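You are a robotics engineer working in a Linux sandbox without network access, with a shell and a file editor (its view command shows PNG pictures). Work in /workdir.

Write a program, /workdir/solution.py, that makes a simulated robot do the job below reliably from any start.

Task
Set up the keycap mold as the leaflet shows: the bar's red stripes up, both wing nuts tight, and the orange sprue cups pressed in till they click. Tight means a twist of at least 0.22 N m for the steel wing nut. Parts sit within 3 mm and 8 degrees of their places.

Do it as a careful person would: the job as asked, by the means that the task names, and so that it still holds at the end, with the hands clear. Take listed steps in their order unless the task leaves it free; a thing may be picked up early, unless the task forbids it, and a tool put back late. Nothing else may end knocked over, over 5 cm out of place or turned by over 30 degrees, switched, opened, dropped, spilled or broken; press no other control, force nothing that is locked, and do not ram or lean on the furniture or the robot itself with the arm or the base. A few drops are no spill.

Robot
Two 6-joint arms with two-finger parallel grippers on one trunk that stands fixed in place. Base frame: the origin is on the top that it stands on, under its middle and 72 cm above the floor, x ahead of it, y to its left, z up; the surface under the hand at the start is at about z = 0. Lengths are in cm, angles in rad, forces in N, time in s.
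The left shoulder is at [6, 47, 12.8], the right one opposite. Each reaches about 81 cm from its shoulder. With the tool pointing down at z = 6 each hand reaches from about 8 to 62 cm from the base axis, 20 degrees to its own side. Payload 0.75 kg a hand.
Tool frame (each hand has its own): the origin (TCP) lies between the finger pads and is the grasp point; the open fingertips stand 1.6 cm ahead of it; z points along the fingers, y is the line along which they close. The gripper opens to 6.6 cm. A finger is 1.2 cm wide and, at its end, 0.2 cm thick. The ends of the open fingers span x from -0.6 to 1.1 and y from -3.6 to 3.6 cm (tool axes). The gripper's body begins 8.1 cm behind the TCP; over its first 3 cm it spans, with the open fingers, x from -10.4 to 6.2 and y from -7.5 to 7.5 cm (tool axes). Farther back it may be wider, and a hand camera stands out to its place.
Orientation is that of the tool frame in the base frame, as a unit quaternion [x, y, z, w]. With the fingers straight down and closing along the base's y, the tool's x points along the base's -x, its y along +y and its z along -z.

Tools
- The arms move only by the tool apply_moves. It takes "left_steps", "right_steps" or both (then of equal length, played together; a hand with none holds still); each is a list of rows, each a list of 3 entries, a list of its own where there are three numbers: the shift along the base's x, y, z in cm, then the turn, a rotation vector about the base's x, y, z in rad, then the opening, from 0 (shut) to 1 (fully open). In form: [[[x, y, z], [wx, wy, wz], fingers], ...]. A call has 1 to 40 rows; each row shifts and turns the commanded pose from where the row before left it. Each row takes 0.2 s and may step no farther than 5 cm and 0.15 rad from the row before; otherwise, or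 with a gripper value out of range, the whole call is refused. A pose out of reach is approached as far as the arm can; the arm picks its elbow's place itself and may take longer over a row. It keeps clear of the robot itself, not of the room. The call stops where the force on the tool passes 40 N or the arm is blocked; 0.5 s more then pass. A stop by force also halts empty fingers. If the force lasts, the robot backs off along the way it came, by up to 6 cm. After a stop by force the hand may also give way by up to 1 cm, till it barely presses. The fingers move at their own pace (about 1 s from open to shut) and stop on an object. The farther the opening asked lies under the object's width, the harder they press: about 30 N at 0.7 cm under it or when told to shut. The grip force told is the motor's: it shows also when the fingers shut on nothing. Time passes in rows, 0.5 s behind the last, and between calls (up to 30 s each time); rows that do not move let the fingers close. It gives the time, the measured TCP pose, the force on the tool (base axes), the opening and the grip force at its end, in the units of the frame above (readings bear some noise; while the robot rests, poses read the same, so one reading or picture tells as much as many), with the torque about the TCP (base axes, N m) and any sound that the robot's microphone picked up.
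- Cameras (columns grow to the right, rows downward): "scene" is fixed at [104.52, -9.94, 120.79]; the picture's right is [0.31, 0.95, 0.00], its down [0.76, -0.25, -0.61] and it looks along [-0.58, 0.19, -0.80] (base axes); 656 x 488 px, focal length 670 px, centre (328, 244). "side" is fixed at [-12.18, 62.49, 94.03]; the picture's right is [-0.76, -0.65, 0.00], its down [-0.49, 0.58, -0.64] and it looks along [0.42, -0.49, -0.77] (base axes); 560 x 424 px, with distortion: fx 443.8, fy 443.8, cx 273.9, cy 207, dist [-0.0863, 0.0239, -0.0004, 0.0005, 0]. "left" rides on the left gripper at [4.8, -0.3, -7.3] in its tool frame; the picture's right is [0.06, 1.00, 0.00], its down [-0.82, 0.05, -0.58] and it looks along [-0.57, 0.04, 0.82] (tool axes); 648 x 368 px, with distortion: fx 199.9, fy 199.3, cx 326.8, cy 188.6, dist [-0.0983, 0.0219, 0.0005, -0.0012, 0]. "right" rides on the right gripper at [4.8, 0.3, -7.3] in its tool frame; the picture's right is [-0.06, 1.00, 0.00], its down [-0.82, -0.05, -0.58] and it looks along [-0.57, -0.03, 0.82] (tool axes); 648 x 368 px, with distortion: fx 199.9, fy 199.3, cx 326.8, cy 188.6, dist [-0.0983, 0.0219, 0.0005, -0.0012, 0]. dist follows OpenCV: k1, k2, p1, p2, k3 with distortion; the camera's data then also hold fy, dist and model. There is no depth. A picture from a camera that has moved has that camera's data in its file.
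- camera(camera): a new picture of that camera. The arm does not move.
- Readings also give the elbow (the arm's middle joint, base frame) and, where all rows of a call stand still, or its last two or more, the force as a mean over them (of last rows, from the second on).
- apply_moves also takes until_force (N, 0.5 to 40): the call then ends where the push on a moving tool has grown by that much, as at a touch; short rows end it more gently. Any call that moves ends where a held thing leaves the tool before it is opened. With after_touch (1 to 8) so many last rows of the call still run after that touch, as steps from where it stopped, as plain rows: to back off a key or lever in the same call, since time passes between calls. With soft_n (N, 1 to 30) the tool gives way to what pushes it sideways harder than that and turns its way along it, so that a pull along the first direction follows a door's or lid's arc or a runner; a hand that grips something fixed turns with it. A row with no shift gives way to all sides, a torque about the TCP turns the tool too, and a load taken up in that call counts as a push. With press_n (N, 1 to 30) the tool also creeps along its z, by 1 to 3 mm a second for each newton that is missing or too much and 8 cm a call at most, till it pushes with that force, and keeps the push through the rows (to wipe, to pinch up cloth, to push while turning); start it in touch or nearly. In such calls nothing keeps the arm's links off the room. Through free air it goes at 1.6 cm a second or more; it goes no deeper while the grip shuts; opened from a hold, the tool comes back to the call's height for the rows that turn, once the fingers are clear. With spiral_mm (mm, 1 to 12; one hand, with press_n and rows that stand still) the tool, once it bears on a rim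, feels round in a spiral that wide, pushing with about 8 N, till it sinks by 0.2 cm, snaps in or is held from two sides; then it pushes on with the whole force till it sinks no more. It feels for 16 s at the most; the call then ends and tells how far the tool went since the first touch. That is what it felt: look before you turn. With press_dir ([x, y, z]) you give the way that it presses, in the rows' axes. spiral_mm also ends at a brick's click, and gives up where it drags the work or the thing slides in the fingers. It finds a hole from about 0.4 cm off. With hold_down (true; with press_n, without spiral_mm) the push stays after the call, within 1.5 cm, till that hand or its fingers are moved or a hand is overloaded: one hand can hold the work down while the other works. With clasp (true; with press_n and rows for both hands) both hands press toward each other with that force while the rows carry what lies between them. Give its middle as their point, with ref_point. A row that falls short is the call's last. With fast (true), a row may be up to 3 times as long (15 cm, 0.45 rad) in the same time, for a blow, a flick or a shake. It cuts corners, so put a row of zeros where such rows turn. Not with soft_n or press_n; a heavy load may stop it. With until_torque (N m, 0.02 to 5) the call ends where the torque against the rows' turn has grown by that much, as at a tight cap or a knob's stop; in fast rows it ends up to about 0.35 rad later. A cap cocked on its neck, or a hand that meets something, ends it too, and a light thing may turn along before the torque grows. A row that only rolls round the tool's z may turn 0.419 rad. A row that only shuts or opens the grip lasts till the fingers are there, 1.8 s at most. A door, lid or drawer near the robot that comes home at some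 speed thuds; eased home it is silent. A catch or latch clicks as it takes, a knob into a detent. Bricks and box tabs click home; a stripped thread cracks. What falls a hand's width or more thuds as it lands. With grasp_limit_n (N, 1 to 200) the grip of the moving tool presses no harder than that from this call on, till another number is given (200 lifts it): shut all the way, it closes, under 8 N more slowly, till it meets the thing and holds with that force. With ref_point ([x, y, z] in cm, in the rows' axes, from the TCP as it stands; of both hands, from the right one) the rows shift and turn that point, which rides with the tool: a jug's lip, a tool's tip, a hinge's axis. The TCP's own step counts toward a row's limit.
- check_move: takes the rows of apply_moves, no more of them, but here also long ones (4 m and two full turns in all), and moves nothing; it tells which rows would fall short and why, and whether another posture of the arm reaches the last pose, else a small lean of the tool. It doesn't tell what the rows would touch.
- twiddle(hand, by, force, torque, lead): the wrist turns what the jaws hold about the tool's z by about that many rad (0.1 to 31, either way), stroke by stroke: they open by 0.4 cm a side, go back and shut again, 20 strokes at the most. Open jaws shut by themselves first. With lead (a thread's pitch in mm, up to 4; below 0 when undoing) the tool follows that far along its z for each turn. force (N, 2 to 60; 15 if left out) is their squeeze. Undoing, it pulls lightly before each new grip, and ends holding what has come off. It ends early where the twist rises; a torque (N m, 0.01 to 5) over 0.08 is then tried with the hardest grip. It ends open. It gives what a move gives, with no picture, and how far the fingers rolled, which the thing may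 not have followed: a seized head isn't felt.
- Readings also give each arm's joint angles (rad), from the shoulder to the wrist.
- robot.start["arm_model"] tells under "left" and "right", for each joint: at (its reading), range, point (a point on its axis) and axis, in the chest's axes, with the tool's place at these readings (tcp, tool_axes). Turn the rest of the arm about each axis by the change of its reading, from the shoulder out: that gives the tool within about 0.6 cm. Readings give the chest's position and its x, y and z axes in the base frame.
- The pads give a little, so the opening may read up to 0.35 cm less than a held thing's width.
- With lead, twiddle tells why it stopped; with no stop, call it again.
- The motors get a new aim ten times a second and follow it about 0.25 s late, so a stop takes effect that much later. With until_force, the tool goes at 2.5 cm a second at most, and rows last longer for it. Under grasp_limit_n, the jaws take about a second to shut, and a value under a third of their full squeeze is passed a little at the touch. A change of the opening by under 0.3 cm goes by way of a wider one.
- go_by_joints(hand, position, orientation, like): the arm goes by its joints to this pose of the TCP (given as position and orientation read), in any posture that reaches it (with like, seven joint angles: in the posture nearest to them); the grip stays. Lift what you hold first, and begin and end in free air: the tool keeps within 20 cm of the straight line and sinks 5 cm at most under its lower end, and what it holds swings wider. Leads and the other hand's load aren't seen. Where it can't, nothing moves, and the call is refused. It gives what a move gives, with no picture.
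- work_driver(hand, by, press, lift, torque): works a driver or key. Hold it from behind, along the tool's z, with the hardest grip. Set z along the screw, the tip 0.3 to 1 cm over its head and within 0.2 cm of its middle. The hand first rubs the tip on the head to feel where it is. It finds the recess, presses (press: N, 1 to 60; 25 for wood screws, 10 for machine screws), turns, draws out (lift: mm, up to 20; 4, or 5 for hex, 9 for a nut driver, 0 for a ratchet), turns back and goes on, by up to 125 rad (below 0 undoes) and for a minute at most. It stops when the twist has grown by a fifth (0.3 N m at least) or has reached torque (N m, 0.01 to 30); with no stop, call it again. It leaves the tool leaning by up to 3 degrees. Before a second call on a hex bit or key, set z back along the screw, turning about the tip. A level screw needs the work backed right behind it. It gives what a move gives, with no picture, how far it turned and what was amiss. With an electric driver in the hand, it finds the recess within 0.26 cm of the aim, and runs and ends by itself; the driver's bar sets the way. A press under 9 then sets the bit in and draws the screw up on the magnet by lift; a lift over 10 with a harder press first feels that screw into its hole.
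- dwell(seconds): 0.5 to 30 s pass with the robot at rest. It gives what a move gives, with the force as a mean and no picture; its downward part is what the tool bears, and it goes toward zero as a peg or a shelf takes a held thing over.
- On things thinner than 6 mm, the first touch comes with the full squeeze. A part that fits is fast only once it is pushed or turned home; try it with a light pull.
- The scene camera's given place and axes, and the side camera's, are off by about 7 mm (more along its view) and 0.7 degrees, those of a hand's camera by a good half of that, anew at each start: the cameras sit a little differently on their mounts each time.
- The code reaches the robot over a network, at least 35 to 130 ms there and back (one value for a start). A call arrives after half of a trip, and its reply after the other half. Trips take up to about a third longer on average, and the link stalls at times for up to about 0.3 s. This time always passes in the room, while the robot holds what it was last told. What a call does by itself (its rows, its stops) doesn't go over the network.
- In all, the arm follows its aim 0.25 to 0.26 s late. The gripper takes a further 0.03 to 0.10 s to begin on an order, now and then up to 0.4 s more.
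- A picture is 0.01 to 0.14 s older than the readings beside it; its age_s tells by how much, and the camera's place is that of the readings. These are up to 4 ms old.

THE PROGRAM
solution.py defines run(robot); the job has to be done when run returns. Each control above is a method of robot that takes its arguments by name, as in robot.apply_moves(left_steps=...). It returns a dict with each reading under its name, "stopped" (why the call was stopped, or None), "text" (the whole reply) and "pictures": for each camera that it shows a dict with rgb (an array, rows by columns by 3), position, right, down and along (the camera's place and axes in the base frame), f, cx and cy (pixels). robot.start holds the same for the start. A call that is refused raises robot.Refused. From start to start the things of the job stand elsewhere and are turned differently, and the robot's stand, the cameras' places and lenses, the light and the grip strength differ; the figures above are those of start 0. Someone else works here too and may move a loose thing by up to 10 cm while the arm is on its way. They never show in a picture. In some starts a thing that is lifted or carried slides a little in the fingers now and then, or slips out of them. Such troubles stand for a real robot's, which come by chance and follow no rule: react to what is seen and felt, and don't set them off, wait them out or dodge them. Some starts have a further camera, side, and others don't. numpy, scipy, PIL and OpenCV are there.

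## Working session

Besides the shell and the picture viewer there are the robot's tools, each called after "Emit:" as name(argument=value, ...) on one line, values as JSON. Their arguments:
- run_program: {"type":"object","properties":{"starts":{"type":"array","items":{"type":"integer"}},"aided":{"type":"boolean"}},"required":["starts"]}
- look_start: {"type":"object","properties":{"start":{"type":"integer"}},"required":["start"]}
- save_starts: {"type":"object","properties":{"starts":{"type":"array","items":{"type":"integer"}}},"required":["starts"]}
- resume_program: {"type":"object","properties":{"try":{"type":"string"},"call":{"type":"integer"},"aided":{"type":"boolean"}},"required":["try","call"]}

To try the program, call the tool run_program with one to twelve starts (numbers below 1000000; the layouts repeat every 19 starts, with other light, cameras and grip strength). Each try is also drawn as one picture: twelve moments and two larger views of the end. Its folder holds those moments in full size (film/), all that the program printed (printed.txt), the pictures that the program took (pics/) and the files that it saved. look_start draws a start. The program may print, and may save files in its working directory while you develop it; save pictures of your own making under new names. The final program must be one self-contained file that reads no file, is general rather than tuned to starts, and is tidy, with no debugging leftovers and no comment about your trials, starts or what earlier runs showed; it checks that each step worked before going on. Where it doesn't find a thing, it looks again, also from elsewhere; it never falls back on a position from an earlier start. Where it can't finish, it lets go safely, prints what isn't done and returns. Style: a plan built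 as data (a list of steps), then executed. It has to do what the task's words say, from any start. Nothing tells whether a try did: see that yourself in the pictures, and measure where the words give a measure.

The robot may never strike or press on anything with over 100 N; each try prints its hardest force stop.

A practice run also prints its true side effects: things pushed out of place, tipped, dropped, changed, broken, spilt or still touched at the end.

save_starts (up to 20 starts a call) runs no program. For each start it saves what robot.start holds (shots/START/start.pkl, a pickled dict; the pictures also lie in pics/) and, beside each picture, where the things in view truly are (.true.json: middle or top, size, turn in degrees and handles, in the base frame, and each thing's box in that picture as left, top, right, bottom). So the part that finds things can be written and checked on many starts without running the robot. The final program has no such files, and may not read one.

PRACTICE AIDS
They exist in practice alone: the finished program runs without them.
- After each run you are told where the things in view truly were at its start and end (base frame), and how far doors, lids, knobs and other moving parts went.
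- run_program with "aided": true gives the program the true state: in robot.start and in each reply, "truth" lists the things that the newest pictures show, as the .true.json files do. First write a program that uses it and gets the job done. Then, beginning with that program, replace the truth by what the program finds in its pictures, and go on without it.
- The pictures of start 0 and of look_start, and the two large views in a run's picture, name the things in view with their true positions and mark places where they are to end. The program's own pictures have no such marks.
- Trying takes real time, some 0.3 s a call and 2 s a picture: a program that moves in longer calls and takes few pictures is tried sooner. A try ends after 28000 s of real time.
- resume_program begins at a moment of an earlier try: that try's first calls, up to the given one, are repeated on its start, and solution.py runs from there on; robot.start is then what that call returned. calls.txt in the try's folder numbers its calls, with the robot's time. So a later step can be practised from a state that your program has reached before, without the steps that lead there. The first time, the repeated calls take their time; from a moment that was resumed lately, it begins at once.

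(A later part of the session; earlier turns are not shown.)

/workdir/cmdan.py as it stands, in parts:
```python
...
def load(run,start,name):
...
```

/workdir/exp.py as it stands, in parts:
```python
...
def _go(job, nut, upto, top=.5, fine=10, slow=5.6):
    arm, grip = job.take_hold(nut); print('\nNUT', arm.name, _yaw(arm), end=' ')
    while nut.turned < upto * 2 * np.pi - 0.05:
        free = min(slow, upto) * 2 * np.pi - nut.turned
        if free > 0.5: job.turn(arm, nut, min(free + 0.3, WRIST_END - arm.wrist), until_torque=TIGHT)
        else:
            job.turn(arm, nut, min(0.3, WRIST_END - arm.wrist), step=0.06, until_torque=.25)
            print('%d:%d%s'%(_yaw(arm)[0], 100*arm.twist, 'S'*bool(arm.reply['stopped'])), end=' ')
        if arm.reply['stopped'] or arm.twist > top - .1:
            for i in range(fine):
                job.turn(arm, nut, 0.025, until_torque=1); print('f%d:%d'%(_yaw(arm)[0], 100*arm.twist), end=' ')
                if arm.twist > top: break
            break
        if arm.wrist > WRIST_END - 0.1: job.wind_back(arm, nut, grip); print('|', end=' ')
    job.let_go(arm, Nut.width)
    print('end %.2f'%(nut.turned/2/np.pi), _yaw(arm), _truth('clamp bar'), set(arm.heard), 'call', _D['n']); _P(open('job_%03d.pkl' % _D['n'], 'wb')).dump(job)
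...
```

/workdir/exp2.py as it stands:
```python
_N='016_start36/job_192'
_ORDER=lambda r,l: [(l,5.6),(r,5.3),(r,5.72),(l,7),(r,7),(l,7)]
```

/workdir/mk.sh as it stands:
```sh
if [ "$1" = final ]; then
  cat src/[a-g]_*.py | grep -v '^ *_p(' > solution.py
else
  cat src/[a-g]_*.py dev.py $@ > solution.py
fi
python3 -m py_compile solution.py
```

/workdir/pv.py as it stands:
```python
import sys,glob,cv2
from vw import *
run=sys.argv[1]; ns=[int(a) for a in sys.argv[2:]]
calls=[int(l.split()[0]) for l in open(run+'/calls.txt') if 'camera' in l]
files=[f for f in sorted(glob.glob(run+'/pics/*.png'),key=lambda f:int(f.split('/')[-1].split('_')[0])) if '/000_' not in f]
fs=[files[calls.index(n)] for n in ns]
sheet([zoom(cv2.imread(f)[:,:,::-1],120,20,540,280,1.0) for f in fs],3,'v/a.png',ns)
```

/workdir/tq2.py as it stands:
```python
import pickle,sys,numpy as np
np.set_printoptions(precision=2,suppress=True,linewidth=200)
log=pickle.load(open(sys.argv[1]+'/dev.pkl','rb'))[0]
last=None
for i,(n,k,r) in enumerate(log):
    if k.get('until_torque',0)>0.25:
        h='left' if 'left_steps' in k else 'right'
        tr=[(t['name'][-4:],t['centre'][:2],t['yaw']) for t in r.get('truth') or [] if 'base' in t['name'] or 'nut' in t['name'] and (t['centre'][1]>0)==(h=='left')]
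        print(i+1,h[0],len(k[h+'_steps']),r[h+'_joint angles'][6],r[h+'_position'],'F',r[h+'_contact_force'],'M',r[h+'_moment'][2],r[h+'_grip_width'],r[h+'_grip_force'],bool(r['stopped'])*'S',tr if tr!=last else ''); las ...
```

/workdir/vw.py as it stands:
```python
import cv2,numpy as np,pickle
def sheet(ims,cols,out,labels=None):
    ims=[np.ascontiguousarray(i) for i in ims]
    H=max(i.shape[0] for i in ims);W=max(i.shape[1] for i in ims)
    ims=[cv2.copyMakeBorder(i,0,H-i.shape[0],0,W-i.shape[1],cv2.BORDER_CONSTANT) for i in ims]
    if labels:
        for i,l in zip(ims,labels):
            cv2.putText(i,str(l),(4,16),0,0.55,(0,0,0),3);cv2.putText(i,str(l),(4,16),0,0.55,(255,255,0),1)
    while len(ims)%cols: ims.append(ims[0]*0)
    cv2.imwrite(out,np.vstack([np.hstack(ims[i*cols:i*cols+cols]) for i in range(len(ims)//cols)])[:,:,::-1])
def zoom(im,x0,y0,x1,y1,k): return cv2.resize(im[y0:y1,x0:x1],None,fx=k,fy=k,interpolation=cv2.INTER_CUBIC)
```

```bash
cd /workdir; awk '$1>165 && $1<240' runs/015_start29/calls.txt | awk '{printf "%s:%s%s ", $1,$2,($4=="camera"?"C":"")}'; echo; for r in runs/009_start* runs/013_start* runs/014_start*; do python3 - $r <<'E'
import pickle,sys
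try: log=pickle.load(open(sys.argv[1]+'/dev.pkl','rb'))[0]
except Exception: sys.exit()
a={}
for n,k,r in log:
    for t in r.get('truth') or []:
        if 'nut' in t['name'] and abs(t['centre'][0]-27.2)<.3 and 6.8<t['centre'][2]<7.7: a.setdefault(t['centre'][1]>0,[]).append((t['yaw'],t['centre'][2]))
print(sys.argv[1][5:],{'RL'[k]:(v[0],v[-1]) for k,v in sorted(a.items())})
E
done
```

```text
166:207.6 167:210.2 168:210.2C 169:211.7 170:211.8C 171:212.8 172:212.9C 173:214.4 174:214.5C 175:215.7 176:215.7C 177:217.1 178:218.8 179:218.9C 180:223.0 181:225.4 182:225.4C 183:228.5 184:228.7C 185:229.7 186:229.8C 187:233.6 188:233.7C 189:237.2 190:237.3C 191:244.1 192:244.2C 193:245.9 194:246.0C 195:247.1 196:247.2C 197:248.2 198:248.3C 199:249.7 200:252.9 201:253.0C 202:254.4 203:254.5C 204:255.7 205:255.8C 206:256.9 207:257.0C 208:258.1 209:258.2C 210:259.4 211:259.4C 212:261.3 213:261.4C 214:262.8 215:262.8C 216:264.2 217:265.8 218:265.9C 219:275.0 220:277.9 221:278.0C 222:279.9 223:280.0C 224:281.2 225:281.3C 226:282.7 227:285.5 228:286.9 229:289.3 230:289.4C 231:291.0 232:293.4 233:294.8 234:297.2 235:297.3C 236:298.5 237:298.6C 238:300.1 239:303.0 
009_start1 {'R': ((180.0, 7.6), (-131.0, 7.3)), 'L': ((-135.0, 7.6), (-126.0, 7.1))}
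009_start10 {'R': ((-180.0, 7.6), (178.0, 7.0)), 'L': ((-136.0, 7.6), (-134.0, 7.1))}
009_start3 {'R': ((-180.0, 7.6), (49.0, 7.1)), 'L': ((-135.0, 7.6), (-132.0, 7.1))}
009_start5 {'R': ((179.0, 7.6), (-133.0, 7.4)), 'L': ((-136.0, 7.6), (-133.0, 7.1))}
009_start6 {'R': ((179.0, 7.6), (176.0, 7.0)), 'L': ((-135.0, 7.6), (-127.0, 7.1))}
009_start7 {'R': ((180.0, 7.6), (178.0, 7.0)), 'L': ((-135.0, 7.6), (-135.0, 7.1))}
009_start8 {}
009_start9 {}
013_start11 {}
013_start13 {}
013_start14 {'R': ((180.0, 7.6), (-179.0, 7.0)), 'L': ((-135.0, 7.6), (-135.0, 7.1))}
013_start15 {'R': ((180.0, 7.6), (-166.0, 7.0)), 'L': ((-135.0, 7.6), (-136.0, 7.1))}
013_start16 {'R': ((180.0, 7.6), (-173.0, 7.0)), 'L': ((-135.0, 7.6), (-135.0, 7.1))}
013_start18 {'R': ((-180.0, 7.6), (-177.0, 7.0)), 'L': ((-135.0, 7.6), (-135.0, 7.1))}
013_start8 {'R': ((179.0, 7.6), (-171.0, 7.0)), 'L': ((-136.0, 7.6), (-136.0, 7.1))}
014_start11 {'R': ((180.0, 7.6), (-179.0, 7.0)), 'L': ((-135.0, 7.6), (-135.0, 7.1))}
014_start12 {'R': ((-177.0, 7.6), (-172.0, 7.0)), 'L': ((-135.0, 7.6), (-135.0, 7.1))}
014_start13 {'R': ((180.0, 7.6), (-170.0, 7.0)), 'L': ((-135.0, 7.6), (-136.0, 7.1))}
014_start17 {'R': ((179.0, 7.6), (-174.0, 7.0)), 'L': ((-135.0, 7.6), (-135.0, 7.1))}
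014_start20 {'R': ((178.0, 7.6), (-176.0, 7.0)), 'L': ((-135.0, 7.6), (-135.0, 7.1))}
014_start21 {'R': ((180.0, 7.6), (-171.0, 7.0)), 'L': ((-135.0, 7.6), (-135.0, 7.1))}
014_start22 {'R': ((180.0, 7.6), (-166.0, 7.0)), 'L': ((-134.0, 7.6), (-134.0, 7.1))}
014_start23 {'R': ((135.0, 7.6), (148.0, 7.0)), 'L': ((-136.0, 7.6), (-136.0, 7.1))}
014_start24 {'R': ((-180.0, 7.6), (-175.0, 7.0)), 'L': ((-135.0, 7.6), (-135.0, 7.1))}
014_start25 {'R': ((-179.0, 7.6), (-171.0, 7.0)), 'L': ((-135.0, 7.6), (-135.0, 7.1))}
014_start26 {'R': ((180.0, 7.6), (-171.0, 7.0)), 'L': ((-135.0, 7.6), (-135.0, 7.1))}
014_start9 {'R': ((-180.0, 7.6), (-176.0, 7.0)), 'L': ((-136.0, 7.6), (-136.0, 7.1))}
```

```bash
cd /workdir; python3 - <<'E'
import pickle
log=pickle.load(open('runs/016_start36/dev.pkl','rb'))[0]
for i in (191,392):
    for t in log[i][2]['truth']:
        if 'nut' in t['name'] or 'bar' in t['name']: print(i,t)
print(log[388][2]['text'][:900])
E
printf "_N='019_start36/job_149'\n_ORDER=lambda r,l: [(l,7,.42),(r,7,.6,12,5.2),(l,7,.6)]\n" > exp2.py; sh mk.sh exp.py exp2.py; sed -n '1p;149p;150p' runs/019_start36/calls.txt; wc -l runs/019_start36/calls.txt
```

```text
191 {'name': 'mold clamp bar', 'centre': [27.1, 1.4, 5.7], 'size': [25.2, 3.0, 0.8], 'yaw': -90.0, 'tilt': 0, 'foot_top_z': [5.3, 6.1]}
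191 {'name': 'steel wing nut', 'centre': [27.2, 12.7, 7.6], 'size': [3.6, 1.6, 1.9], 'yaw': -136.0, 'tilt': 0, 'foot_top_z': [6.7, 8.6]}
191 {'name': 'steel wing nut', 'centre': [27.2, -9.7, 7.6], 'size': [3.6, 1.6, 1.9], 'yaw': 180.0, 'tilt': 0, 'foot_top_z': [6.7, 8.6]}
392 {'name': 'mold clamp bar', 'centre': [27.2, 1.4, 5.7], 'size': [25.2, 3.0, 0.8], 'yaw': -90.0, 'tilt': 0, 'foot_top_z': [5.3, 6.1]}
392 {'name': 'steel wing nut', 'centre': [27.2, 12.7, 7.1], 'size': [3.6, 1.6, 1.9], 'yaw': -135.0, 'tilt': 0, 'foot_top_z': [6.1, 8.0]}
392 {'name': 'steel wing nut', 'centre': [27.2, -9.7, 7.0], 'size': [3.6, 1.6, 1.9], 'yaw': -171.0, 'tilt': 0, 'foot_top_z': [6.1, 8.0]}
t: 514.1
left_position: [27.26, 12.61, 8.56]
left_orientation: [0.044, 0.999, 0.0, 0.001]
left_contact_force: [-0.6, -1.3, 1.1]
left_moment: [0.03, 0.02, 0.44]
left_grip_width: 2.32
left_grip_force: 5.1
left_joint angles: [1.018, 0.241, 0.0, 1.742, -0.002, 1.159, 0.93]
left_elbow: [12.81, 35.98, 40.5]
right_position: [23.38, -34.74, 16.09]
right_orientation: [-0.012, 1.0, 0.016, -0.014]
right_contact_force: [-1.0, 0.5, -0.1]
right_moment: [-0.02, -0.04, 0.01]
right_grip_width: 5.05
right_grip_force: 0.0
right_joint angles: [0.574, -0.459, 0.0, 2.241, 0.044, 1.367, 0.539]
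right_elbow: [-0.7, -51.3, 42.28]
left joints allow a turn about the tool's z of: [3.84, -2.094]
chest position: [0.02, -0.01, 12.8]
chest axes: [[1.0, 0.0, 0.0], [0.0, 1.0, 0.0], [0.0, 0.0, 1.0]]
1 1.8 s apply_moves
149 187.5 s apply_moves
150 187.6 s camera
442 runs/019_start36/calls.txt
```

Emit:
resume_program(try="019_start36", call=341, aided=true)

```text
start 36: the program ran to its end; ended at 579 s after 94 calls; force stops 0; side effects: none; picture: runs/020_start36/film.png
truly, at the start (base frame, cm): pink mold block middle [22.2, 20.5, 2.0], turned -86.0 degrees; small mold core middle [29.7, -25.5, 1.7], turned -93.0 degrees; teal mold block middle [26.2, 29.0, 2.0], turned -89.0 degrees; large mold core middle [21.7, -18.5, 1.7], turned -89.0 degrees; yellow mold block middle [30.2, 22.5, 2.0], turned -87.0 degrees; medium mold core middle [29.2, -17.5, 1.7], turned -91.0 degrees; mold clamp bar middle [18.7, 1.5, 2.3], turned -90.0 degrees; steel wing nut middle [38.2, 24.5, 1.9], turned -90.0 degrees; steel wing nut middle [38.2, 31.5, 1.9], turned -90.0 degrees; sprue cup middle [38.2, -22.5, 2.0], turned -90.0 degrees; sprue cup middle [38.2, -27.8, 2.0], turned -90.0 degrees; sprue cup middle [38.2, -33.1, 2.0], turned -90.0 degrees; mold clamp base middle [27.2, 1.5, 4.3], turned -90.0 degrees; keycap mold board middle [30.7, 1.5, 1.0], turned -90.0 degrees; keycap mold leaflet middle [58.2, 43.5, 13.3], turned -90.0 degrees; yellow tray middle [27.2, -50.5, 1.5], turned -90.0 degrees
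truly, at the end (base frame, cm): pink mold block middle [27.2, 7.5, 3.2], turned -90.0 degrees; small mold core middle [27.2, 7.5, 4.5], turned -90.0 degrees; teal mold block middle [27.2, 1.5, 3.2], turned -90.0 degrees; large mold core middle [27.1, 1.5, 4.5], turned -90.0 degrees; yellow mold block middle [27.2, -4.5, 3.2], turned -90.0 degrees; medium mold core middle [27.1, -4.5, 4.5], turned -90.0 degrees; mold clamp bar middle [27.1, 1.4, 5.7], turned -90.0 degrees; steel wing nut middle [27.2, 12.7, 7.0], turned 113.0 degrees; steel wing nut middle [27.2, -9.7, 7.0], turned -159.0 degrees; sprue cup middle [38.2, -22.5, 2.0], turned -90.0 degrees; sprue cup middle [38.2, -27.8, 2.0], turned -90.0 degrees; sprue cup middle [38.2, -33.1, 2.0], turned -90.0 degrees; mold clamp base middle [27.2, 1.5, 4.3], turned -90.0 degrees; keycap mold board middle [30.7, 1.5, 1.0], turned -90.0 degrees; yellow tray middle [27.2, -50.5, 1.5], turned -90.0 degrees; orange sock middle [47.6, -62.6, 0.4], its own corners (two of the hem, then the upper outer ends) [[40.8, -75.5, 0.5], [53.8, -64.8, 0.5], [50.3, -47.6, 0.6], [44.8, -49.1, 0.7]], the middle of its top edge [46.5, -65.2, 0.1], 100% lying open

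NUT left (68, 7.1) 68:0 56:6 40:6 23:8 5:6 -12:10 -29:8 -47:2 -63:6 -81:2 -98:6 -113:6 -120:6 | -120:5 -135:7 -150:4 -165:4 -179:7 164:7 147:14 131:21 115:41 f113:43 end 6.52 (113, 7.0) [([27.1, 1.4, 5.7], -90.0, 0)] set() call 37

NUT right (108, 7.1) 108:4 98:11 82:12 65:15 48:17 31:18 14:17 -3:20 | -3:1 -12:17 -29:23 -46:24 -62:28 -79:32 -96:38 -113:44 -130:50 -147:54 f-148:55 f-149:56 f-151:55 f-152:57 f-153:59 f-155:55 f-156:59 f-158:59 f-159:64 end 6.10 (-159, 7.0) [([27.1, 1.4, 5.7], -90.0, 0)] set() call 80

NUT left (113, 7.0) 113:0 113:20S f113:43 f113:61 end 6.55 (113, 7.0) [([27.1, 1.4, 5.7], -90.0, 0)] set() call 94
real 315
```

```bash
cd /workdir; printf "_N='019_start36/job_250'\n_ORDER=lambda r,l: [(r,7,.95,45)]\n" > exp2.py; sh mk.sh exp.py exp2.py
```

```text
(no output)
```

Emit:
resume_program(try="019_start36", call=442, aided=true)

```text
start 36: the program ran to its end; ended at 637 s after 57 calls; force stops 0; side effects: none; picture: runs/021_start36/film.png
truly, at the start (base frame, cm): pink mold block middle [22.2, 20.5, 2.0], turned -86.0 degrees; small mold core middle [29.7, -25.5, 1.7], turned -93.0 degrees; teal mold block middle [26.2, 29.0, 2.0], turned -89.0 degrees; large mold core middle [21.7, -18.5, 1.7], turned -89.0 degrees; yellow mold block middle [30.2, 22.5, 2.0], turned -87.0 degrees; medium mold core middle [29.2, -17.5, 1.7], turned -91.0 degrees; mold clamp bar middle [18.7, 1.5, 2.3], turned -90.0 degrees; steel wing nut middle [38.2, 24.5, 1.9], turned -90.0 degrees; steel wing nut middle [38.2, 31.5, 1.9], turned -90.0 degrees; sprue cup middle [38.2, -22.5, 2.0], turned -90.0 degrees; sprue cup middle [38.2, -27.8, 2.0], turned -90.0 degrees; sprue cup middle [38.2, -33.1, 2.0], turned -90.0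 degrees; mold clamp base middle [27.2, 1.5, 4.3], turned -90.0 degrees; keycap mold board middle [30.7, 1.5, 1.0], turned -90.0 degrees; keycap mold leaflet middle [58.2, 43.5, 13.3], turned -90.0 degrees; yellow tray middle [27.2, -50.5, 1.5], turned -90.0 degrees
truly, at the end (base frame, cm): pink mold block middle [27.2, 7.5, 3.2], turned -90.0 degrees; small mold core middle [27.2, 7.5, 4.5], turned -90.0 degrees; teal mold block middle [27.1, 1.5, 3.2], turned -90.0 degrees; large mold core middle [27.1, 1.5, 4.5], turned -90.0 degrees; yellow mold block middle [27.2, -4.5, 3.2], turned -90.0 degrees; medium mold core middle [27.1, -4.5, 4.5], turned -90.0 degrees; mold clamp bar middle [27.1, 1.4, 5.7], turned -90.0 degrees; steel wing nut middle [27.2, 12.7, 7.0], turned 133.0 degrees; steel wing nut middle [27.1, -9.7, 7.0], turned 139.0 degrees; sprue cup middle [38.2, -22.5, 2.0], turned -90.0 degrees; sprue cup middle [38.2, -27.8, 2.0], turned -90.0 degrees; sprue cup middle [38.2, -33.1, 2.0], turned -90.0 degrees; mold clamp base middle [27.2, 1.5, 4.3], turned -90.0 degrees; keycap mold board middle [30.7, 1.5, 1.0], turned -90.0 degrees; keycap mold leaflet middle [58.2, 43.5, 13.3], turned -90.0 degrees; purple t-shirt middle [33.1, 70.1, 2.4], its own corners (two of the hem, then the upper outer ends) [[26.3, 69.1, 0.1], [28.8, 69.3, 0.2], [36.4, 65.6, 0.1], [25.6, 81.0, 0.1]], the middle of its top edge [37.7, 75.1, 0.2], 20% lying open

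NUT right (-159, 7.0) -159:2 -160:16S f-161:30 f-161:45 f-162:47 f-163:47 f-164:49 f-166:45 f-167:52 f-169:49 f-170:52 f-171:53 f-173:54 f-174:52 f-176:55 f-177:51 f-178:48 f-180:54 f179:56 f178:55 f176:55 f174:56 f173:56 f172:60 f170:55 f170:60 f167:54 f166:61 f165:60 f164:63 f162:57 f161:61 f160:62 f158:67 f156:59 f155:62 f154:64 f152:66 f151:64 f149:64 f148:66 f146:67 f145:64 f144:64 f142:67 f141:68 f139:67 end 6.31 (139, 7.0) [([27.1, 1.4, 5.7], -90.0, 0)] set() call 57
real 143
```

```bash
cd /workdir; printf "_N='019_start36/job_072'\n_ORDER=lambda r,l: [(l,6.7,.5,10,7),(r,7,.8,20,4.6)]\n" > exp2.py; sh mk.sh exp.py exp2.py
```

```text
(no output)
```

Emit:
resume_program(try="019_start36", call=264, aided=true)

```text
start 36: the program ran to its end; ended at 548 s after 155 calls; force stops 0; side effects: none; picture: runs/022_start36/film.png
truly, at the start (base frame, cm): pink mold block middle [22.2, 20.5, 2.0], turned -86.0 degrees; small mold core middle [29.7, -25.5, 1.7], turned -93.0 degrees; teal mold block middle [26.2, 29.0, 2.0], turned -89.0 degrees; large mold core middle [21.7, -18.5, 1.7], turned -89.0 degrees; yellow mold block middle [30.2, 22.5, 2.0], turned -87.0 degrees; medium mold core middle [29.2, -17.5, 1.7], turned -91.0 degrees; mold clamp bar middle [18.7, 1.5, 2.3], turned -90.0 degrees; steel wing nut middle [38.2, 24.5, 1.9], turned -90.0 degrees; steel wing nut middle [38.2, 31.5, 1.9], turned -90.0 degrees; sprue cup middle [38.2, -22.5, 2.0], turned -90.0 degrees; sprue cup middle [38.2, -27.8, 2.0], turned -90.0 degrees; sprue cup middle [38.2, -33.1, 2.0], turned -90.0 degrees; mold clamp base middle [27.2, 1.5, 4.3], turned -90.0 degrees; keycap mold board middle [30.7, 1.5, 1.0], turned -90.0 degrees;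 keycap mold leaflet middle [58.2, 43.5, 13.3], turned -90.0 degrees; yellow tray middle [27.2, -50.5, 1.5], turned -90.0 degrees
truly, at the end (base frame, cm): pink mold block middle [27.2, 7.5, 3.2], turned -90.0 degrees; small mold core middle [27.2, 7.5, 4.5], turned -90.0 degrees; teal mold block middle [27.1, 1.4, 3.2], turned -90.0 degrees; large mold core middle [27.1, 1.4, 4.5], turned -90.0 degrees; yellow mold block middle [27.2, -4.5, 3.2], turned -90.0 degrees; medium mold core middle [27.1, -4.5, 4.5], turned -90.0 degrees; mold clamp bar middle [27.1, 1.4, 5.7], turned -90.0 degrees; steel wing nut middle [27.2, 12.7, 7.0], turned 43.0 degrees; steel wing nut middle [27.1, -9.7, 7.1], turned -28.0 degrees; sprue cup middle [38.2, -22.5, 2.0], turned -90.0 degrees; sprue cup middle [38.2, -27.8, 2.0], turned -90.0 degrees; sprue cup middle [38.2, -33.1, 2.0], turned -90.0 degrees; mold clamp base middle [27.2, 1.5, 4.3], turned -90.0 degrees; keycap mold board middle [30.7, 1.5, 1.0], turned -90.0 degrees; keycap mold leaflet middle [58.2, 43.5, 13.3], turned -90.0 degrees; purple t-shirt middle [33.1, 70.1, 2.4], its own corners (two of the hem, then the upper outer ends) [[26.3, 69.1, 0.1], [28.8, 69.3, 0.2], [36.4, 65.6, 0.1], [25.6, 81.0, 0.1]], the middle of its top edge [37.7, 75.1, 0.2], 20% lying open

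NUT left (68, 7.1) | | 58:7 44:5 end 6.70 (43, 7.0) [([27.1, 1.4, 5.8], -90.0, 1)] set() call 24

NUT right (180, 7.6) | | | | | | | | | -1:5 -11:19 -27:21 -45:21 -60:19 -77:22 -94:26 -112:25 -129:24 -145:23 -163:28 -179:31 | -179:4 173:28 156:30 139:35 122:34 104:34 87:37 70:37 52:35 35:42 18:42 1:44 | 0:1 -2:8S f-9:-3 f-9:3 f-9:-2 f-9:6 f-9:3 f-9:0 f-19:3 f-19:2 f-19:0 f-19:3 f-19:7 f-19:7 f-19:9 f-28:3 f-28:2 f-28:4 f-28:3 f-28:5 f-28:12 f-28:21 end 5.72 (-28, 7.1) [([27.1, 1.4, 5.7], -90.0, 0)] set() call 155
real 434
```

```bash
cd /workdir; printf "_N='022_start36/job_155'\n_ORDER=lambda r,l: [(r,7,.85,30)]\n" > exp2.py; sh mk.sh exp.py exp2.py; python3 tq2.py runs/022_start36 | tail -22 | cut -c1-110
```

```text
134 r 1 -1.269 [26.92, -10.0, 8.48] F [-1.0, -0.3, -0.5] M -0.03 2.21 0.0 S [(' nut', [27.1, -9.7], -9.0), ('b
135 r 1 -1.26 [26.93, -9.88, 8.45] F [-0.3, 1.2, 0.0] M 0.03 2.21 0.1  
136 r 1 -1.232 [26.94, -9.88, 8.45] F [0.3, -0.1, -0.3] M -0.02 2.21 0.0  
137 r 1 -1.204 [26.94, -9.89, 8.45] F [0.4, 0.6, 1.2] M 0.06 2.21 0.1  
138 r 1 -1.182 [26.93, -9.89, 8.44] F [-0.6, -0.5, -0.2] M 0.03 2.21 0.1  
139 r 1 -1.159 [26.93, -9.9, 8.44] F [-0.1, -0.3, -0.1] M 0.0 2.24 0.2  
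140 r 1 -1.129 [26.92, -9.91, 8.44] F [0.1, 0.1, -0.4] M 0.03 2.21 0.1  [(' nut', [27.1, -9.7], -19.0), ('base
141 r 1 -1.105 [26.91, -9.91, 8.44] F [-0.5, -1.1, -0.5] M 0.02 2.21 0.1  
142 r 1 -1.08 [26.91, -9.92, 8.44] F [-0.3, -0.5, -0.3] M 0.0 2.21 0.0  
143 r 1 -1.056 [26.91, -9.92, 8.44] F [-0.1, -1.0, 0.2] M 0.03 2.21 0.0  
144 r 1 -1.03 [26.91, -9.93, 8.45] F [0.1, -0.8, -0.2] M 0.07 2.21 0.1  
145 r 1 -1.005 [26.91, -9.91, 8.45] F [-0.7, 0.8, -1.0] M 0.07 2.24 0.2  
146 r 1 -0.981 [26.92, -9.88, 8.45] F [0.6, 2.6, 0.2] M 0.09 2.24 0.7  
147 r 1 -0.949 [26.95, -9.87, 8.45] F [1.3, 0.2, -0.4] M 0.03 2.16 0.1  [(' nut', [27.1, -9.7], -28.0), ('base
148 r 1 -0.93 [26.95, -9.88, 8.45] F [0.9, 0.2, 0.4] M 0.02 2.16 0.0  
149 r 1 -0.906 [26.95, -9.88, 8.44] F [0.3, -0.9, -0.1] M 0.04 2.16 0.1  
150 r 1 -0.876 [26.94, -9.9, 8.44] F [-0.6, 0.1, 0.1] M 0.03 2.16 0.3  
151 r 1 -0.855 [26.95, -9.88, 8.45] F [0.1, 0.1, -0.4] M 0.05 2.16 0.6  
152 r 1 -0.833 [26.96, -9.86, 8.45] F [-0.7, 1.0, 0.2] M 0.12 2.19 1.4  
153 r 1 -0.806 [26.96, -9.85, 8.45] F [0.2, 0.8, -0.2] M 0.21 2.24 2.8  
```

Emit:
resume_program(try="022_start36", call=419, aided=true)

```text
start 36: the program ran to its end; ended at 583 s after 39 calls; force stops 0; side effects: none; picture: runs/023_start36/film.png
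truly, at the start (base frame, cm): pink mold block middle [22.2, 20.5, 2.0], turned -86.0 degrees; small mold core middle [29.7, -25.5, 1.7], turned -93.0 degrees; teal mold block middle [26.2, 29.0, 2.0], turned -89.0 degrees; large mold core middle [21.7, -18.5, 1.7], turned -89.0 degrees; yellow mold block middle [30.2, 22.5, 2.0], turned -87.0 degrees; medium mold core middle [29.2, -17.5, 1.7], turned -91.0 degrees; mold clamp bar middle [18.7, 1.5, 2.3], turned -90.0 degrees; steel wing nut middle [38.2, 24.5, 1.9], turned -90.0 degrees; steel wing nut middle [38.2, 31.5, 1.9], turned -90.0 degrees; sprue cup middle [38.2, -22.5, 2.0], turned -90.0 degrees; sprue cup middle [38.2, -27.8, 2.0], turned -90.0 degrees; sprue cup middle [38.2, -33.1, 2.0], turned -90.0 degrees; mold clamp base middle [27.2, 1.5, 4.3], turned -90.0 degrees; keycap mold board middle [30.7, 1.5, 1.0], turned -90.0 degrees; keycap mold leaflet middle [58.2, 43.5, 13.3], turned -90.0 degrees; yellow tray middle [27.2, -50.5, 1.5], turned -90.0 degrees
truly, at the end (base frame, cm): pink mold block middle [27.2, 7.5, 3.2], turned -90.0 degrees; small mold core middle [27.2, 7.4, 4.5], turned -90.0 degrees; teal mold block middle [27.1, 1.4, 3.2], turned -90.0 degrees; large mold core middle [27.1, 1.4, 4.5], turned -90.0 degrees; yellow mold block middle [27.1, -4.6, 3.2], turned -90.0 degrees; medium mold core middle [27.1, -4.5, 4.5], turned -90.0 degrees; mold clamp bar middle [27.1, 1.4, 5.7], turned -90.0 degrees; steel wing nut middle [27.2, 12.7, 7.0], turned 43.0 degrees; steel wing nut middle [27.1, -9.7, 7.0], turned -67.0 degrees; sprue cup middle [38.2, -22.5, 2.0], turned -90.0 degrees; sprue cup middle [38.2, -27.8, 2.0], turned -90.0 degrees; sprue cup middle [38.2, -33.1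, 2.0], turned -90.0 degrees; mold clamp base middle [27.1, 1.5, 4.3], turned -90.0 degrees; keycap mold board middle [30.7, 1.5, 1.0], turned -90.0 degrees; keycap mold leaflet middle [58.2, 43.5, 13.3], turned -90.0 degrees; purple t-shirt middle [33.1, 70.1, 2.4], its own corners (two of the hem, then the upper outer ends) [[26.3, 69.1, 0.1], [28.8, 69.3, 0.2], [36.4, 65.6, 0.1], [25.6, 81.0, 0.1]], the middle of its top edge [37.7, 75.1, 0.2], 20% lying open

NUT right (-28, 7.1) -28:5 -30:14S f-38:-4 f-38:-2 f-38:2 f-38:2 f-38:7 f-38:8 f-46:2 f-46:-2 f-46:5 f-46:3 f-46:3 f-46:12 f-46:26 f-46:35 f-46:47 f-48:51 f-49:51 f-50:48 f-52:43 f-53:54 f-54:53 f-56:53 f-57:56 f-59:51 f-60:55 f-62:51 f-63:53 f-64:52 f-66:56 f-67:56 end 5.85 (-67, 7.0) [([27.1, 1.4, 5.7], -90.0, 0)] set() call 39
real 77
```

```bash
cd /workdir; cat > nz.py <<'E'
import pickle,glob,numpy as np
from scipy.optimize import linprog
def L(r): return pickle.load(open('runs/%s/dev.pkl'%r,'rb'))[0]
b=L('016_start36')[:192]; c=b+L('019_start36')
logs={r[5:]:L(r[5:]) for r in sorted(glob.glob('runs/014_*'))[:6]+sorted(glob.glob('runs/009_start[135]'))}
logs.update(e1=b+L('017_start36'),e2=b+L('018_start36'),e3=c,e10=c[:264]+L('022_start36'))
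for side in (0,1):
  for name,log in logs.items():
    S=[];prev=None;tot=0
    for n,k,r in log:
        for t in r.get('truth') or []:
            if 'nut' in t['name'] and abs(t['centre'][0]-27.2)<.3 and 6.8<t['centre'][2]<7.7 and (t['centre'][1]>0)==side:
                if prev is not None:
                    d=(prev-t['yaw'])%360; tot+=d-360*(d>300)
                prev=t['yaw']; z=t['centre'][2]; f=t['foot_top_z'][0]+.95
                S.append((tot/360,max(z,f)-.05,min(z,f)+.05))
    out=[]
    for a,bb in zip(S,S[1:]):
        if abs(a[1]-bb[1])>.01: out.append('%.2f[%.2f-%.2f]'%(a[1],a[0],bb[0]))
    print('RL'[side],name,' '.join(out[:3]+['..']+out[-4:]))
E
python3 nz.py
```

```text
R 014_start11 7.60[0.00-0.50] 7.55[0.50-0.99] 7.50[0.99-1.50] .. 7.20[4.01-4.50] 7.15[4.50-4.83] 7.10[5.01-5.50] 7.05[5.50-5.97]
R 014_start12 7.60[0.00-0.51] 7.55[0.51-1.01] 7.50[1.01-1.52] .. 7.20[4.00-4.51] 7.15[4.51-4.86] 7.10[5.01-5.51] 7.05[5.51-5.96]
R 014_start13 7.60[0.00-0.50] 7.55[0.50-0.99] 7.50[0.99-1.49] .. 7.20[4.00-4.49] 7.15[4.49-4.82] 7.10[5.00-5.48] 7.05[5.48-5.96]
R 014_start17 7.60[0.00-0.51] 7.55[0.51-1.01] 7.50[1.01-1.51] .. 7.20[4.03-4.51] 7.15[4.51-4.88] 7.10[5.02-5.52] 7.05[5.52-5.96]
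R 014_start20 7.60[0.00-0.49] 7.55[0.50-1.00] 7.50[1.00-1.49] .. 7.20[4.00-4.50] 7.15[4.50-4.88] 7.10[5.00-5.51] 7.05[5.51-5.97]
R 014_start21 7.60[0.00-0.49] 7.55[0.49-0.99] 7.50[0.99-1.49] .. 7.20[4.02-4.49] 7.15[4.50-4.93] 7.10[4.93-5.50] 7.05[5.50-5.96]
R 009_start1 7.60[0.00-0.37] 7.55[0.37-0.86] 7.50[0.86-1.36] .. 7.50[0.86-1.36] 7.45[1.37-1.86] 7.40[1.86-2.36] 7.35[2.36-2.86]
R 009_start3 7.60[0.00-0.36] 7.55[0.36-0.86] 7.50[0.86-1.36] .. 7.25[3.37-3.86] 7.20[3.86-4.36] 7.15[4.36-4.86] 7.10[4.87-5.36]
R 009_start5 7.60[0.00-0.37] 7.55[0.37-0.87] 7.50[0.87-1.36] .. 7.60[0.00-0.37] 7.55[0.37-0.87] 7.50[0.87-1.36] 7.45[1.36-1.86]
R e1 7.60[0.00-0.52] 7.55[0.52-1.01] 7.50[1.01-1.50] .. 7.10[5.03-5.12] 7.05[5.55-5.63] 7.00[6.04-6.11] 6.95[6.53-6.61]
R e2 7.60[0.00-0.51] 7.55[0.51-1.01] 7.50[1.02-1.52] .. 7.15[4.51-5.01] 7.10[5.01-5.20] 7.05[5.54-5.62] 7.00[6.08-6.08]
R e3 7.60[0.00-0.51] 7.55[0.51-1.01] 7.50[1.01-1.52] .. 7.20[4.01-4.51] 7.15[4.51-5.01] 7.10[5.01-5.20] 7.05[5.55-5.59]
R e10 7.60[0.00-0.50] 7.55[0.50-1.06] 7.50[1.06-1.53] .. 7.25[3.53-4.02] 7.20[4.02-4.50] 7.15[4.58-4.62] 7.10[5.07-5.11]
L 014_start11 7.60[0.46-0.97] 7.55[0.97-1.41] 7.50[1.41-1.96] .. 7.25[3.97-4.46] 7.20[4.46-4.82] 7.15[4.82-5.45] 7.10[5.46-5.95]
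L 014_start12 7.60[0.46-0.96] 7.55[0.97-1.46] 7.50[1.46-1.96] .. 7.25[3.96-4.46] 7.20[4.46-4.85] 7.15[4.85-5.45] 7.10[5.46-5.95]
L 014_start13 7.60[0.45-0.95] 7.55[0.95-1.45] 7.50[1.45-1.94] .. 7.25[3.94-4.44] 7.20[4.44-4.83] 7.15[4.84-5.44] 7.10[5.44-5.97]
L 014_start17 7.60[0.46-0.96] 7.55[0.96-1.46] 7.50[1.46-1.97] .. 7.25[3.96-4.45] 7.20[4.45-4.84] 7.15[4.84-5.46] 7.10[5.46-5.95]
L 014_start20 7.60[0.46-0.88] 7.55[0.88-1.46] 7.50[1.46-1.97] .. 7.25[3.96-4.46] 7.20[4.46-4.77] 7.15[4.96-5.46] 7.10[5.46-5.95]
L 014_start21 7.60[0.48-0.97] 7.55[0.97-1.47] 7.50[1.48-1.97] .. 7.30[3.48-3.97] 7.25[3.97-4.47] 7.20[4.47-4.90] 7.15[4.90-5.50]
L 009_start1 7.60[0.33-0.82] 7.55[0.82-1.32] 7.50[1.32-1.82] .. 7.25[3.83-4.33] 7.20[4.33-4.83] 7.15[4.83-5.33] 7.10[5.33-5.83]
L 009_start3 7.60[0.33-0.82] 7.55[0.83-1.32] 7.50[1.32-1.82] .. 7.25[3.83-4.32] 7.20[4.33-4.82] 7.15[4.83-5.32] 7.10[5.32-5.79]
L 009_start5 7.60[0.33-0.83] 7.55[0.84-1.33] 7.50[1.33-1.83] .. 7.25[3.83-4.33] 7.20[4.33-4.83] 7.15[4.83-5.33] 7.10[5.33-5.83]
L e1 ..
L e2 7.60[0.46-0.96] 7.55[0.96-1.46] 7.50[1.46-1.95] .. 7.20[4.46-4.96] 7.15[4.96-5.13] 7.10[5.47-5.55] 7.05[5.95-6.01]
L e3 7.60[0.47-0.96] 7.55[0.96-1.45] 7.50[1.45-1.96] .. 7.20[4.47-4.96] 7.15[4.97-5.43] 7.10[5.47-5.51] 7.05[5.98-6.02]
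L e10 7.60[0.47-0.96] 7.55[0.96-1.45] 7.50[1.45-1.96] .. 7.10[5.43-5.96] 7.05[5.96-6.46] 7.00[6.46-6.50] 6.95[6.50-6.50]
```

```bash
cd /workdir; python3 pv.py runs/015_start29 182 218 221; for r in 014_start22 014_start23 014_start9 013_start8; do python3 - runs/$r <<'E'
import pickle,sys
log=pickle.load(open(sys.argv[1]+'/dev.pkl','rb'))[0]
print([(t['name'],t['yaw']) for n,k,r in log[-12:] for t in r.get('truth') or [] if 'clamp' in t['name']][-2:])
E
done
```

```text
[('mold clamp bar', -90.0), ('mold clamp base', -90.0)]
[('mold clamp bar', -90.0), ('mold clamp base', -90.0)]
[('mold clamp bar', -90.0), ('mold clamp base', -90.0)]
[('mold clamp bar', -90.0), ('mold clamp base', -90.0)]
```

View /workdir/v/a.png

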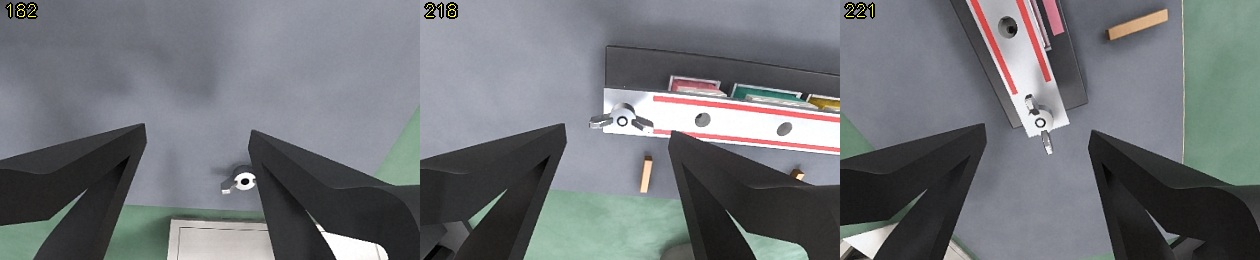

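```bash
cd /workdir; sed -i 's/step=0.06, until_torque=.25)/step=0.06, until_torque=.25 if top<.7 else 1.0)/' exp.py; printf "_N='019_start36/job_149'\n_ORDER=lambda r,l: [(l,6.3,.5,10,7),(r,7.5,1.15,6)]\n" > exp2.py; sh mk.sh exp.py exp2.py
```

```text
(no output)
```

Emit:
resume_program(try="019_start36", call=341, aided=true)

```text
start 36: the program ran to its end; ended at 534 s after 63 calls; force stops 0; side effects: none; picture: runs/024_start36/film.png
truly, at the start (base frame, cm): pink mold block middle [22.2, 20.5, 2.0], turned -86.0 degrees; small mold core middle [29.7, -25.5, 1.7], turned -93.0 degrees; teal mold block middle [26.2, 29.0, 2.0], turned -89.0 degrees; large mold core middle [21.7, -18.5, 1.7], turned -89.0 degrees; yellow mold block middle [30.2, 22.5, 2.0], turned -87.0 degrees; medium mold core middle [29.2, -17.5, 1.7], turned -91.0 degrees; mold clamp bar middle [18.7, 1.5, 2.3], turned -90.0 degrees; steel wing nut middle [38.2, 24.5, 1.9], turned -90.0 degrees; steel wing nut middle [38.2, 31.5, 1.9], turned -90.0 degrees; sprue cup middle [38.2, -22.5, 2.0], turned -90.0 degrees; sprue cup middle [38.2, -27.8, 2.0], turned -90.0 degrees; sprue cup middle [38.2, -33.1, 2.0], turned -90.0 degrees; mold clamp base middle [27.2, 1.5, 4.3], turned -90.0 degrees; keycap mold board middle [30.7, 1.5, 1.0], turned -90.0 degrees; keycap mold leaflet middle [58.2, 43.5, 13.3], turned -90.0 degrees; yellow tray middle [27.2, -50.5, 1.5], turned -90.0 degrees
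truly, at the end (base frame, cm): pink mold block middle [27.1, 7.5, 3.2], turned -92.0 degrees; small mold core middle [27.1, 7.5, 4.5], turned -92.0 degrees; teal mold block middle [26.9, 1.5, 3.2], turned -92.0 degrees; large mold core middle [26.8, 1.5, 4.5], turned -92.0 degrees; yellow mold block middle [26.7, -4.5, 3.2], turned -91.0 degrees; medium mold core middle [26.7, -4.5, 4.5], turned -92.0 degrees; mold clamp bar middle [26.8, 1.5, 5.7], turned -92.0 degrees; steel wing nut middle [27.3, 12.7, 7.1], turned 179.0 degrees; steel wing nut middle [26.5, -9.7, 7.0], turned 56.0 degrees; sprue cup middle [38.2, -22.5, 2.0], turned -90.0 degrees; sprue cup middle [38.2, -27.8, 2.0], turned -90.0 degrees; sprue cup middle [38.2, -33.1, 2.0], turned -90.0 degrees; mold clamp base middle [26.9, 1.5, 4.3], turned -92.0 degrees; keycap mold board middle [30.7, 1.5, 1.0], turned -90.0 degrees; keycap mold leaflet middle [58.2, 43.5, 13.3], turned -90.0 degrees; purple t-shirt middle [33.1, 70.1, 2.4], its own corners (two of the hem, then the upper outer ends) [[26.3, 69.1, 0.1], [28.8, 69.3, 0.2], [36.4, 65.6, 0.1], [25.6, 81.0, 0.1]], the middle of its top edge [37.7, 75.1, 0.2], 20% lying open

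NUT left (68, 7.1) | end 6.30 (-179, 7.0) [([27.1, 1.4, 5.7], -90.0, 0)] set() call 16

NUT right (108, 7.1) -5:8 | -5:2 -17:6 -34:3 -51:2 -67:10 -88:6 -102:9 -118:15 -135:17 -152:20 -169:23 177:27 | 177:11 169:28 152:37 135:43 118:51 101:52 84:59 67:64 56:151 f56:98 f56:136 end 6.54 (56, 7.0) [([26.8, 1.5, 5.7], -92.0, 0)] set() call 63
real 211
```

```bash
cd /workdir; printf "_N='019_start36/job_149'\n_ORDER=lambda r,l: [(r,5.85,.5,10,7),(l,7.5,1.15,6,5.9)]\n" > exp2.py; sh mk.sh exp.py exp2.py
```

```text
(no output)
```

Emit:
resume_program(try="019_start36", call=341, aided=true)

```text
start 36: the program ran to its end; ended at 510 s after 50 calls; force stops 0; side effects: none; picture: runs/025_start36/film.png
truly, at the start (base frame, cm): pink mold block middle [22.2, 20.5, 2.0], turned -86.0 degrees; small mold core middle [29.7, -25.5, 1.7], turned -93.0 degrees; teal mold block middle [26.2, 29.0, 2.0], turned -89.0 degrees; large mold core middle [21.7, -18.5, 1.7], turned -89.0 degrees; yellow mold block middle [30.2, 22.5, 2.0], turned -87.0 degrees; medium mold core middle [29.2, -17.5, 1.7], turned -91.0 degrees; mold clamp bar middle [18.7, 1.5, 2.3], turned -90.0 degrees; steel wing nut middle [38.2, 24.5, 1.9], turned -90.0 degrees; steel wing nut middle [38.2, 31.5, 1.9], turned -90.0 degrees; sprue cup middle [38.2, -22.5, 2.0], turned -90.0 degrees; sprue cup middle [38.2, -27.8, 2.0], turned -90.0 degrees; sprue cup middle [38.2, -33.1, 2.0], turned -90.0 degrees; mold clamp base middle [27.2, 1.5, 4.3], turned -90.0 degrees; keycap mold board middle [30.7, 1.5, 1.0], turned -90.0 degrees; keycap mold leaflet middle [58.2, 43.5, 13.3], turned -90.0 degrees; yellow tray middle [27.2, -50.5, 1.5], turned -90.0 degrees
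truly, at the end (base frame, cm): pink mold block middle [27.2, 7.5, 3.2], turned -90.0 degrees; small mold core middle [27.3, 7.5, 4.5], turned -90.0 degrees; teal mold block middle [27.2, 1.4, 3.2], turned -90.0 degrees; large mold core middle [27.2, 1.4, 4.5], turned -90.0 degrees; yellow mold block middle [27.2, -4.5, 3.2], turned -90.0 degrees; medium mold core middle [27.2, -4.5, 4.5], turned -90.0 degrees; mold clamp bar middle [27.2, 1.4, 5.7], turned -90.0 degrees; steel wing nut middle [27.2, 12.7, 7.0], turned 100.0 degrees; steel wing nut middle [27.2, -9.7, 7.0], turned -79.0 degrees; sprue cup middle [38.2, -22.5, 2.0], turned -90.0 degrees; sprue cup middle [38.2, -27.8, 2.0], turned -90.0 degrees; sprue cup middle [38.2, -33.1, 2.0], turned -90.0 degrees; mold clamp base middle [27.2, 1.5, 4.3], turned -90.0 degrees; keycap mold board middle [30.7, 1.5, 1.0], turned -90.0 degrees; yellow tray middle [27.2, -50.5, 1.5], turned -90.0 degrees; orange sock middle [47.6, -62.6, 0.4], its own corners (two of the hem, then the upper outer ends) [[40.8, -75.5, 0.5], [53.8, -64.8, 0.5], [50.3, -47.6, 0.6], [44.8, -49.1, 0.7]], the middle of its top edge [46.5, -65.2, 0.1], 100% lying open

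NUT right (108, 7.1) | end 5.85 (-79, 7.0) [([27.1, 1.4, 5.7], -90.0, 0)] set() call 15

NUT left (68, 7.1) -48:9 -65:10 -82:5 -103:4 -117:7 | -117:1 -125:7 -141:5 -157:11 -175:13 169:20 153:41 136:61 120:89 104:110 f103:114 f102:112 f101:120 end 6.57 (100, 7.0) [([27.2, 1.4, 5.7], -90.0, 0)] set() call 50
real 153
```

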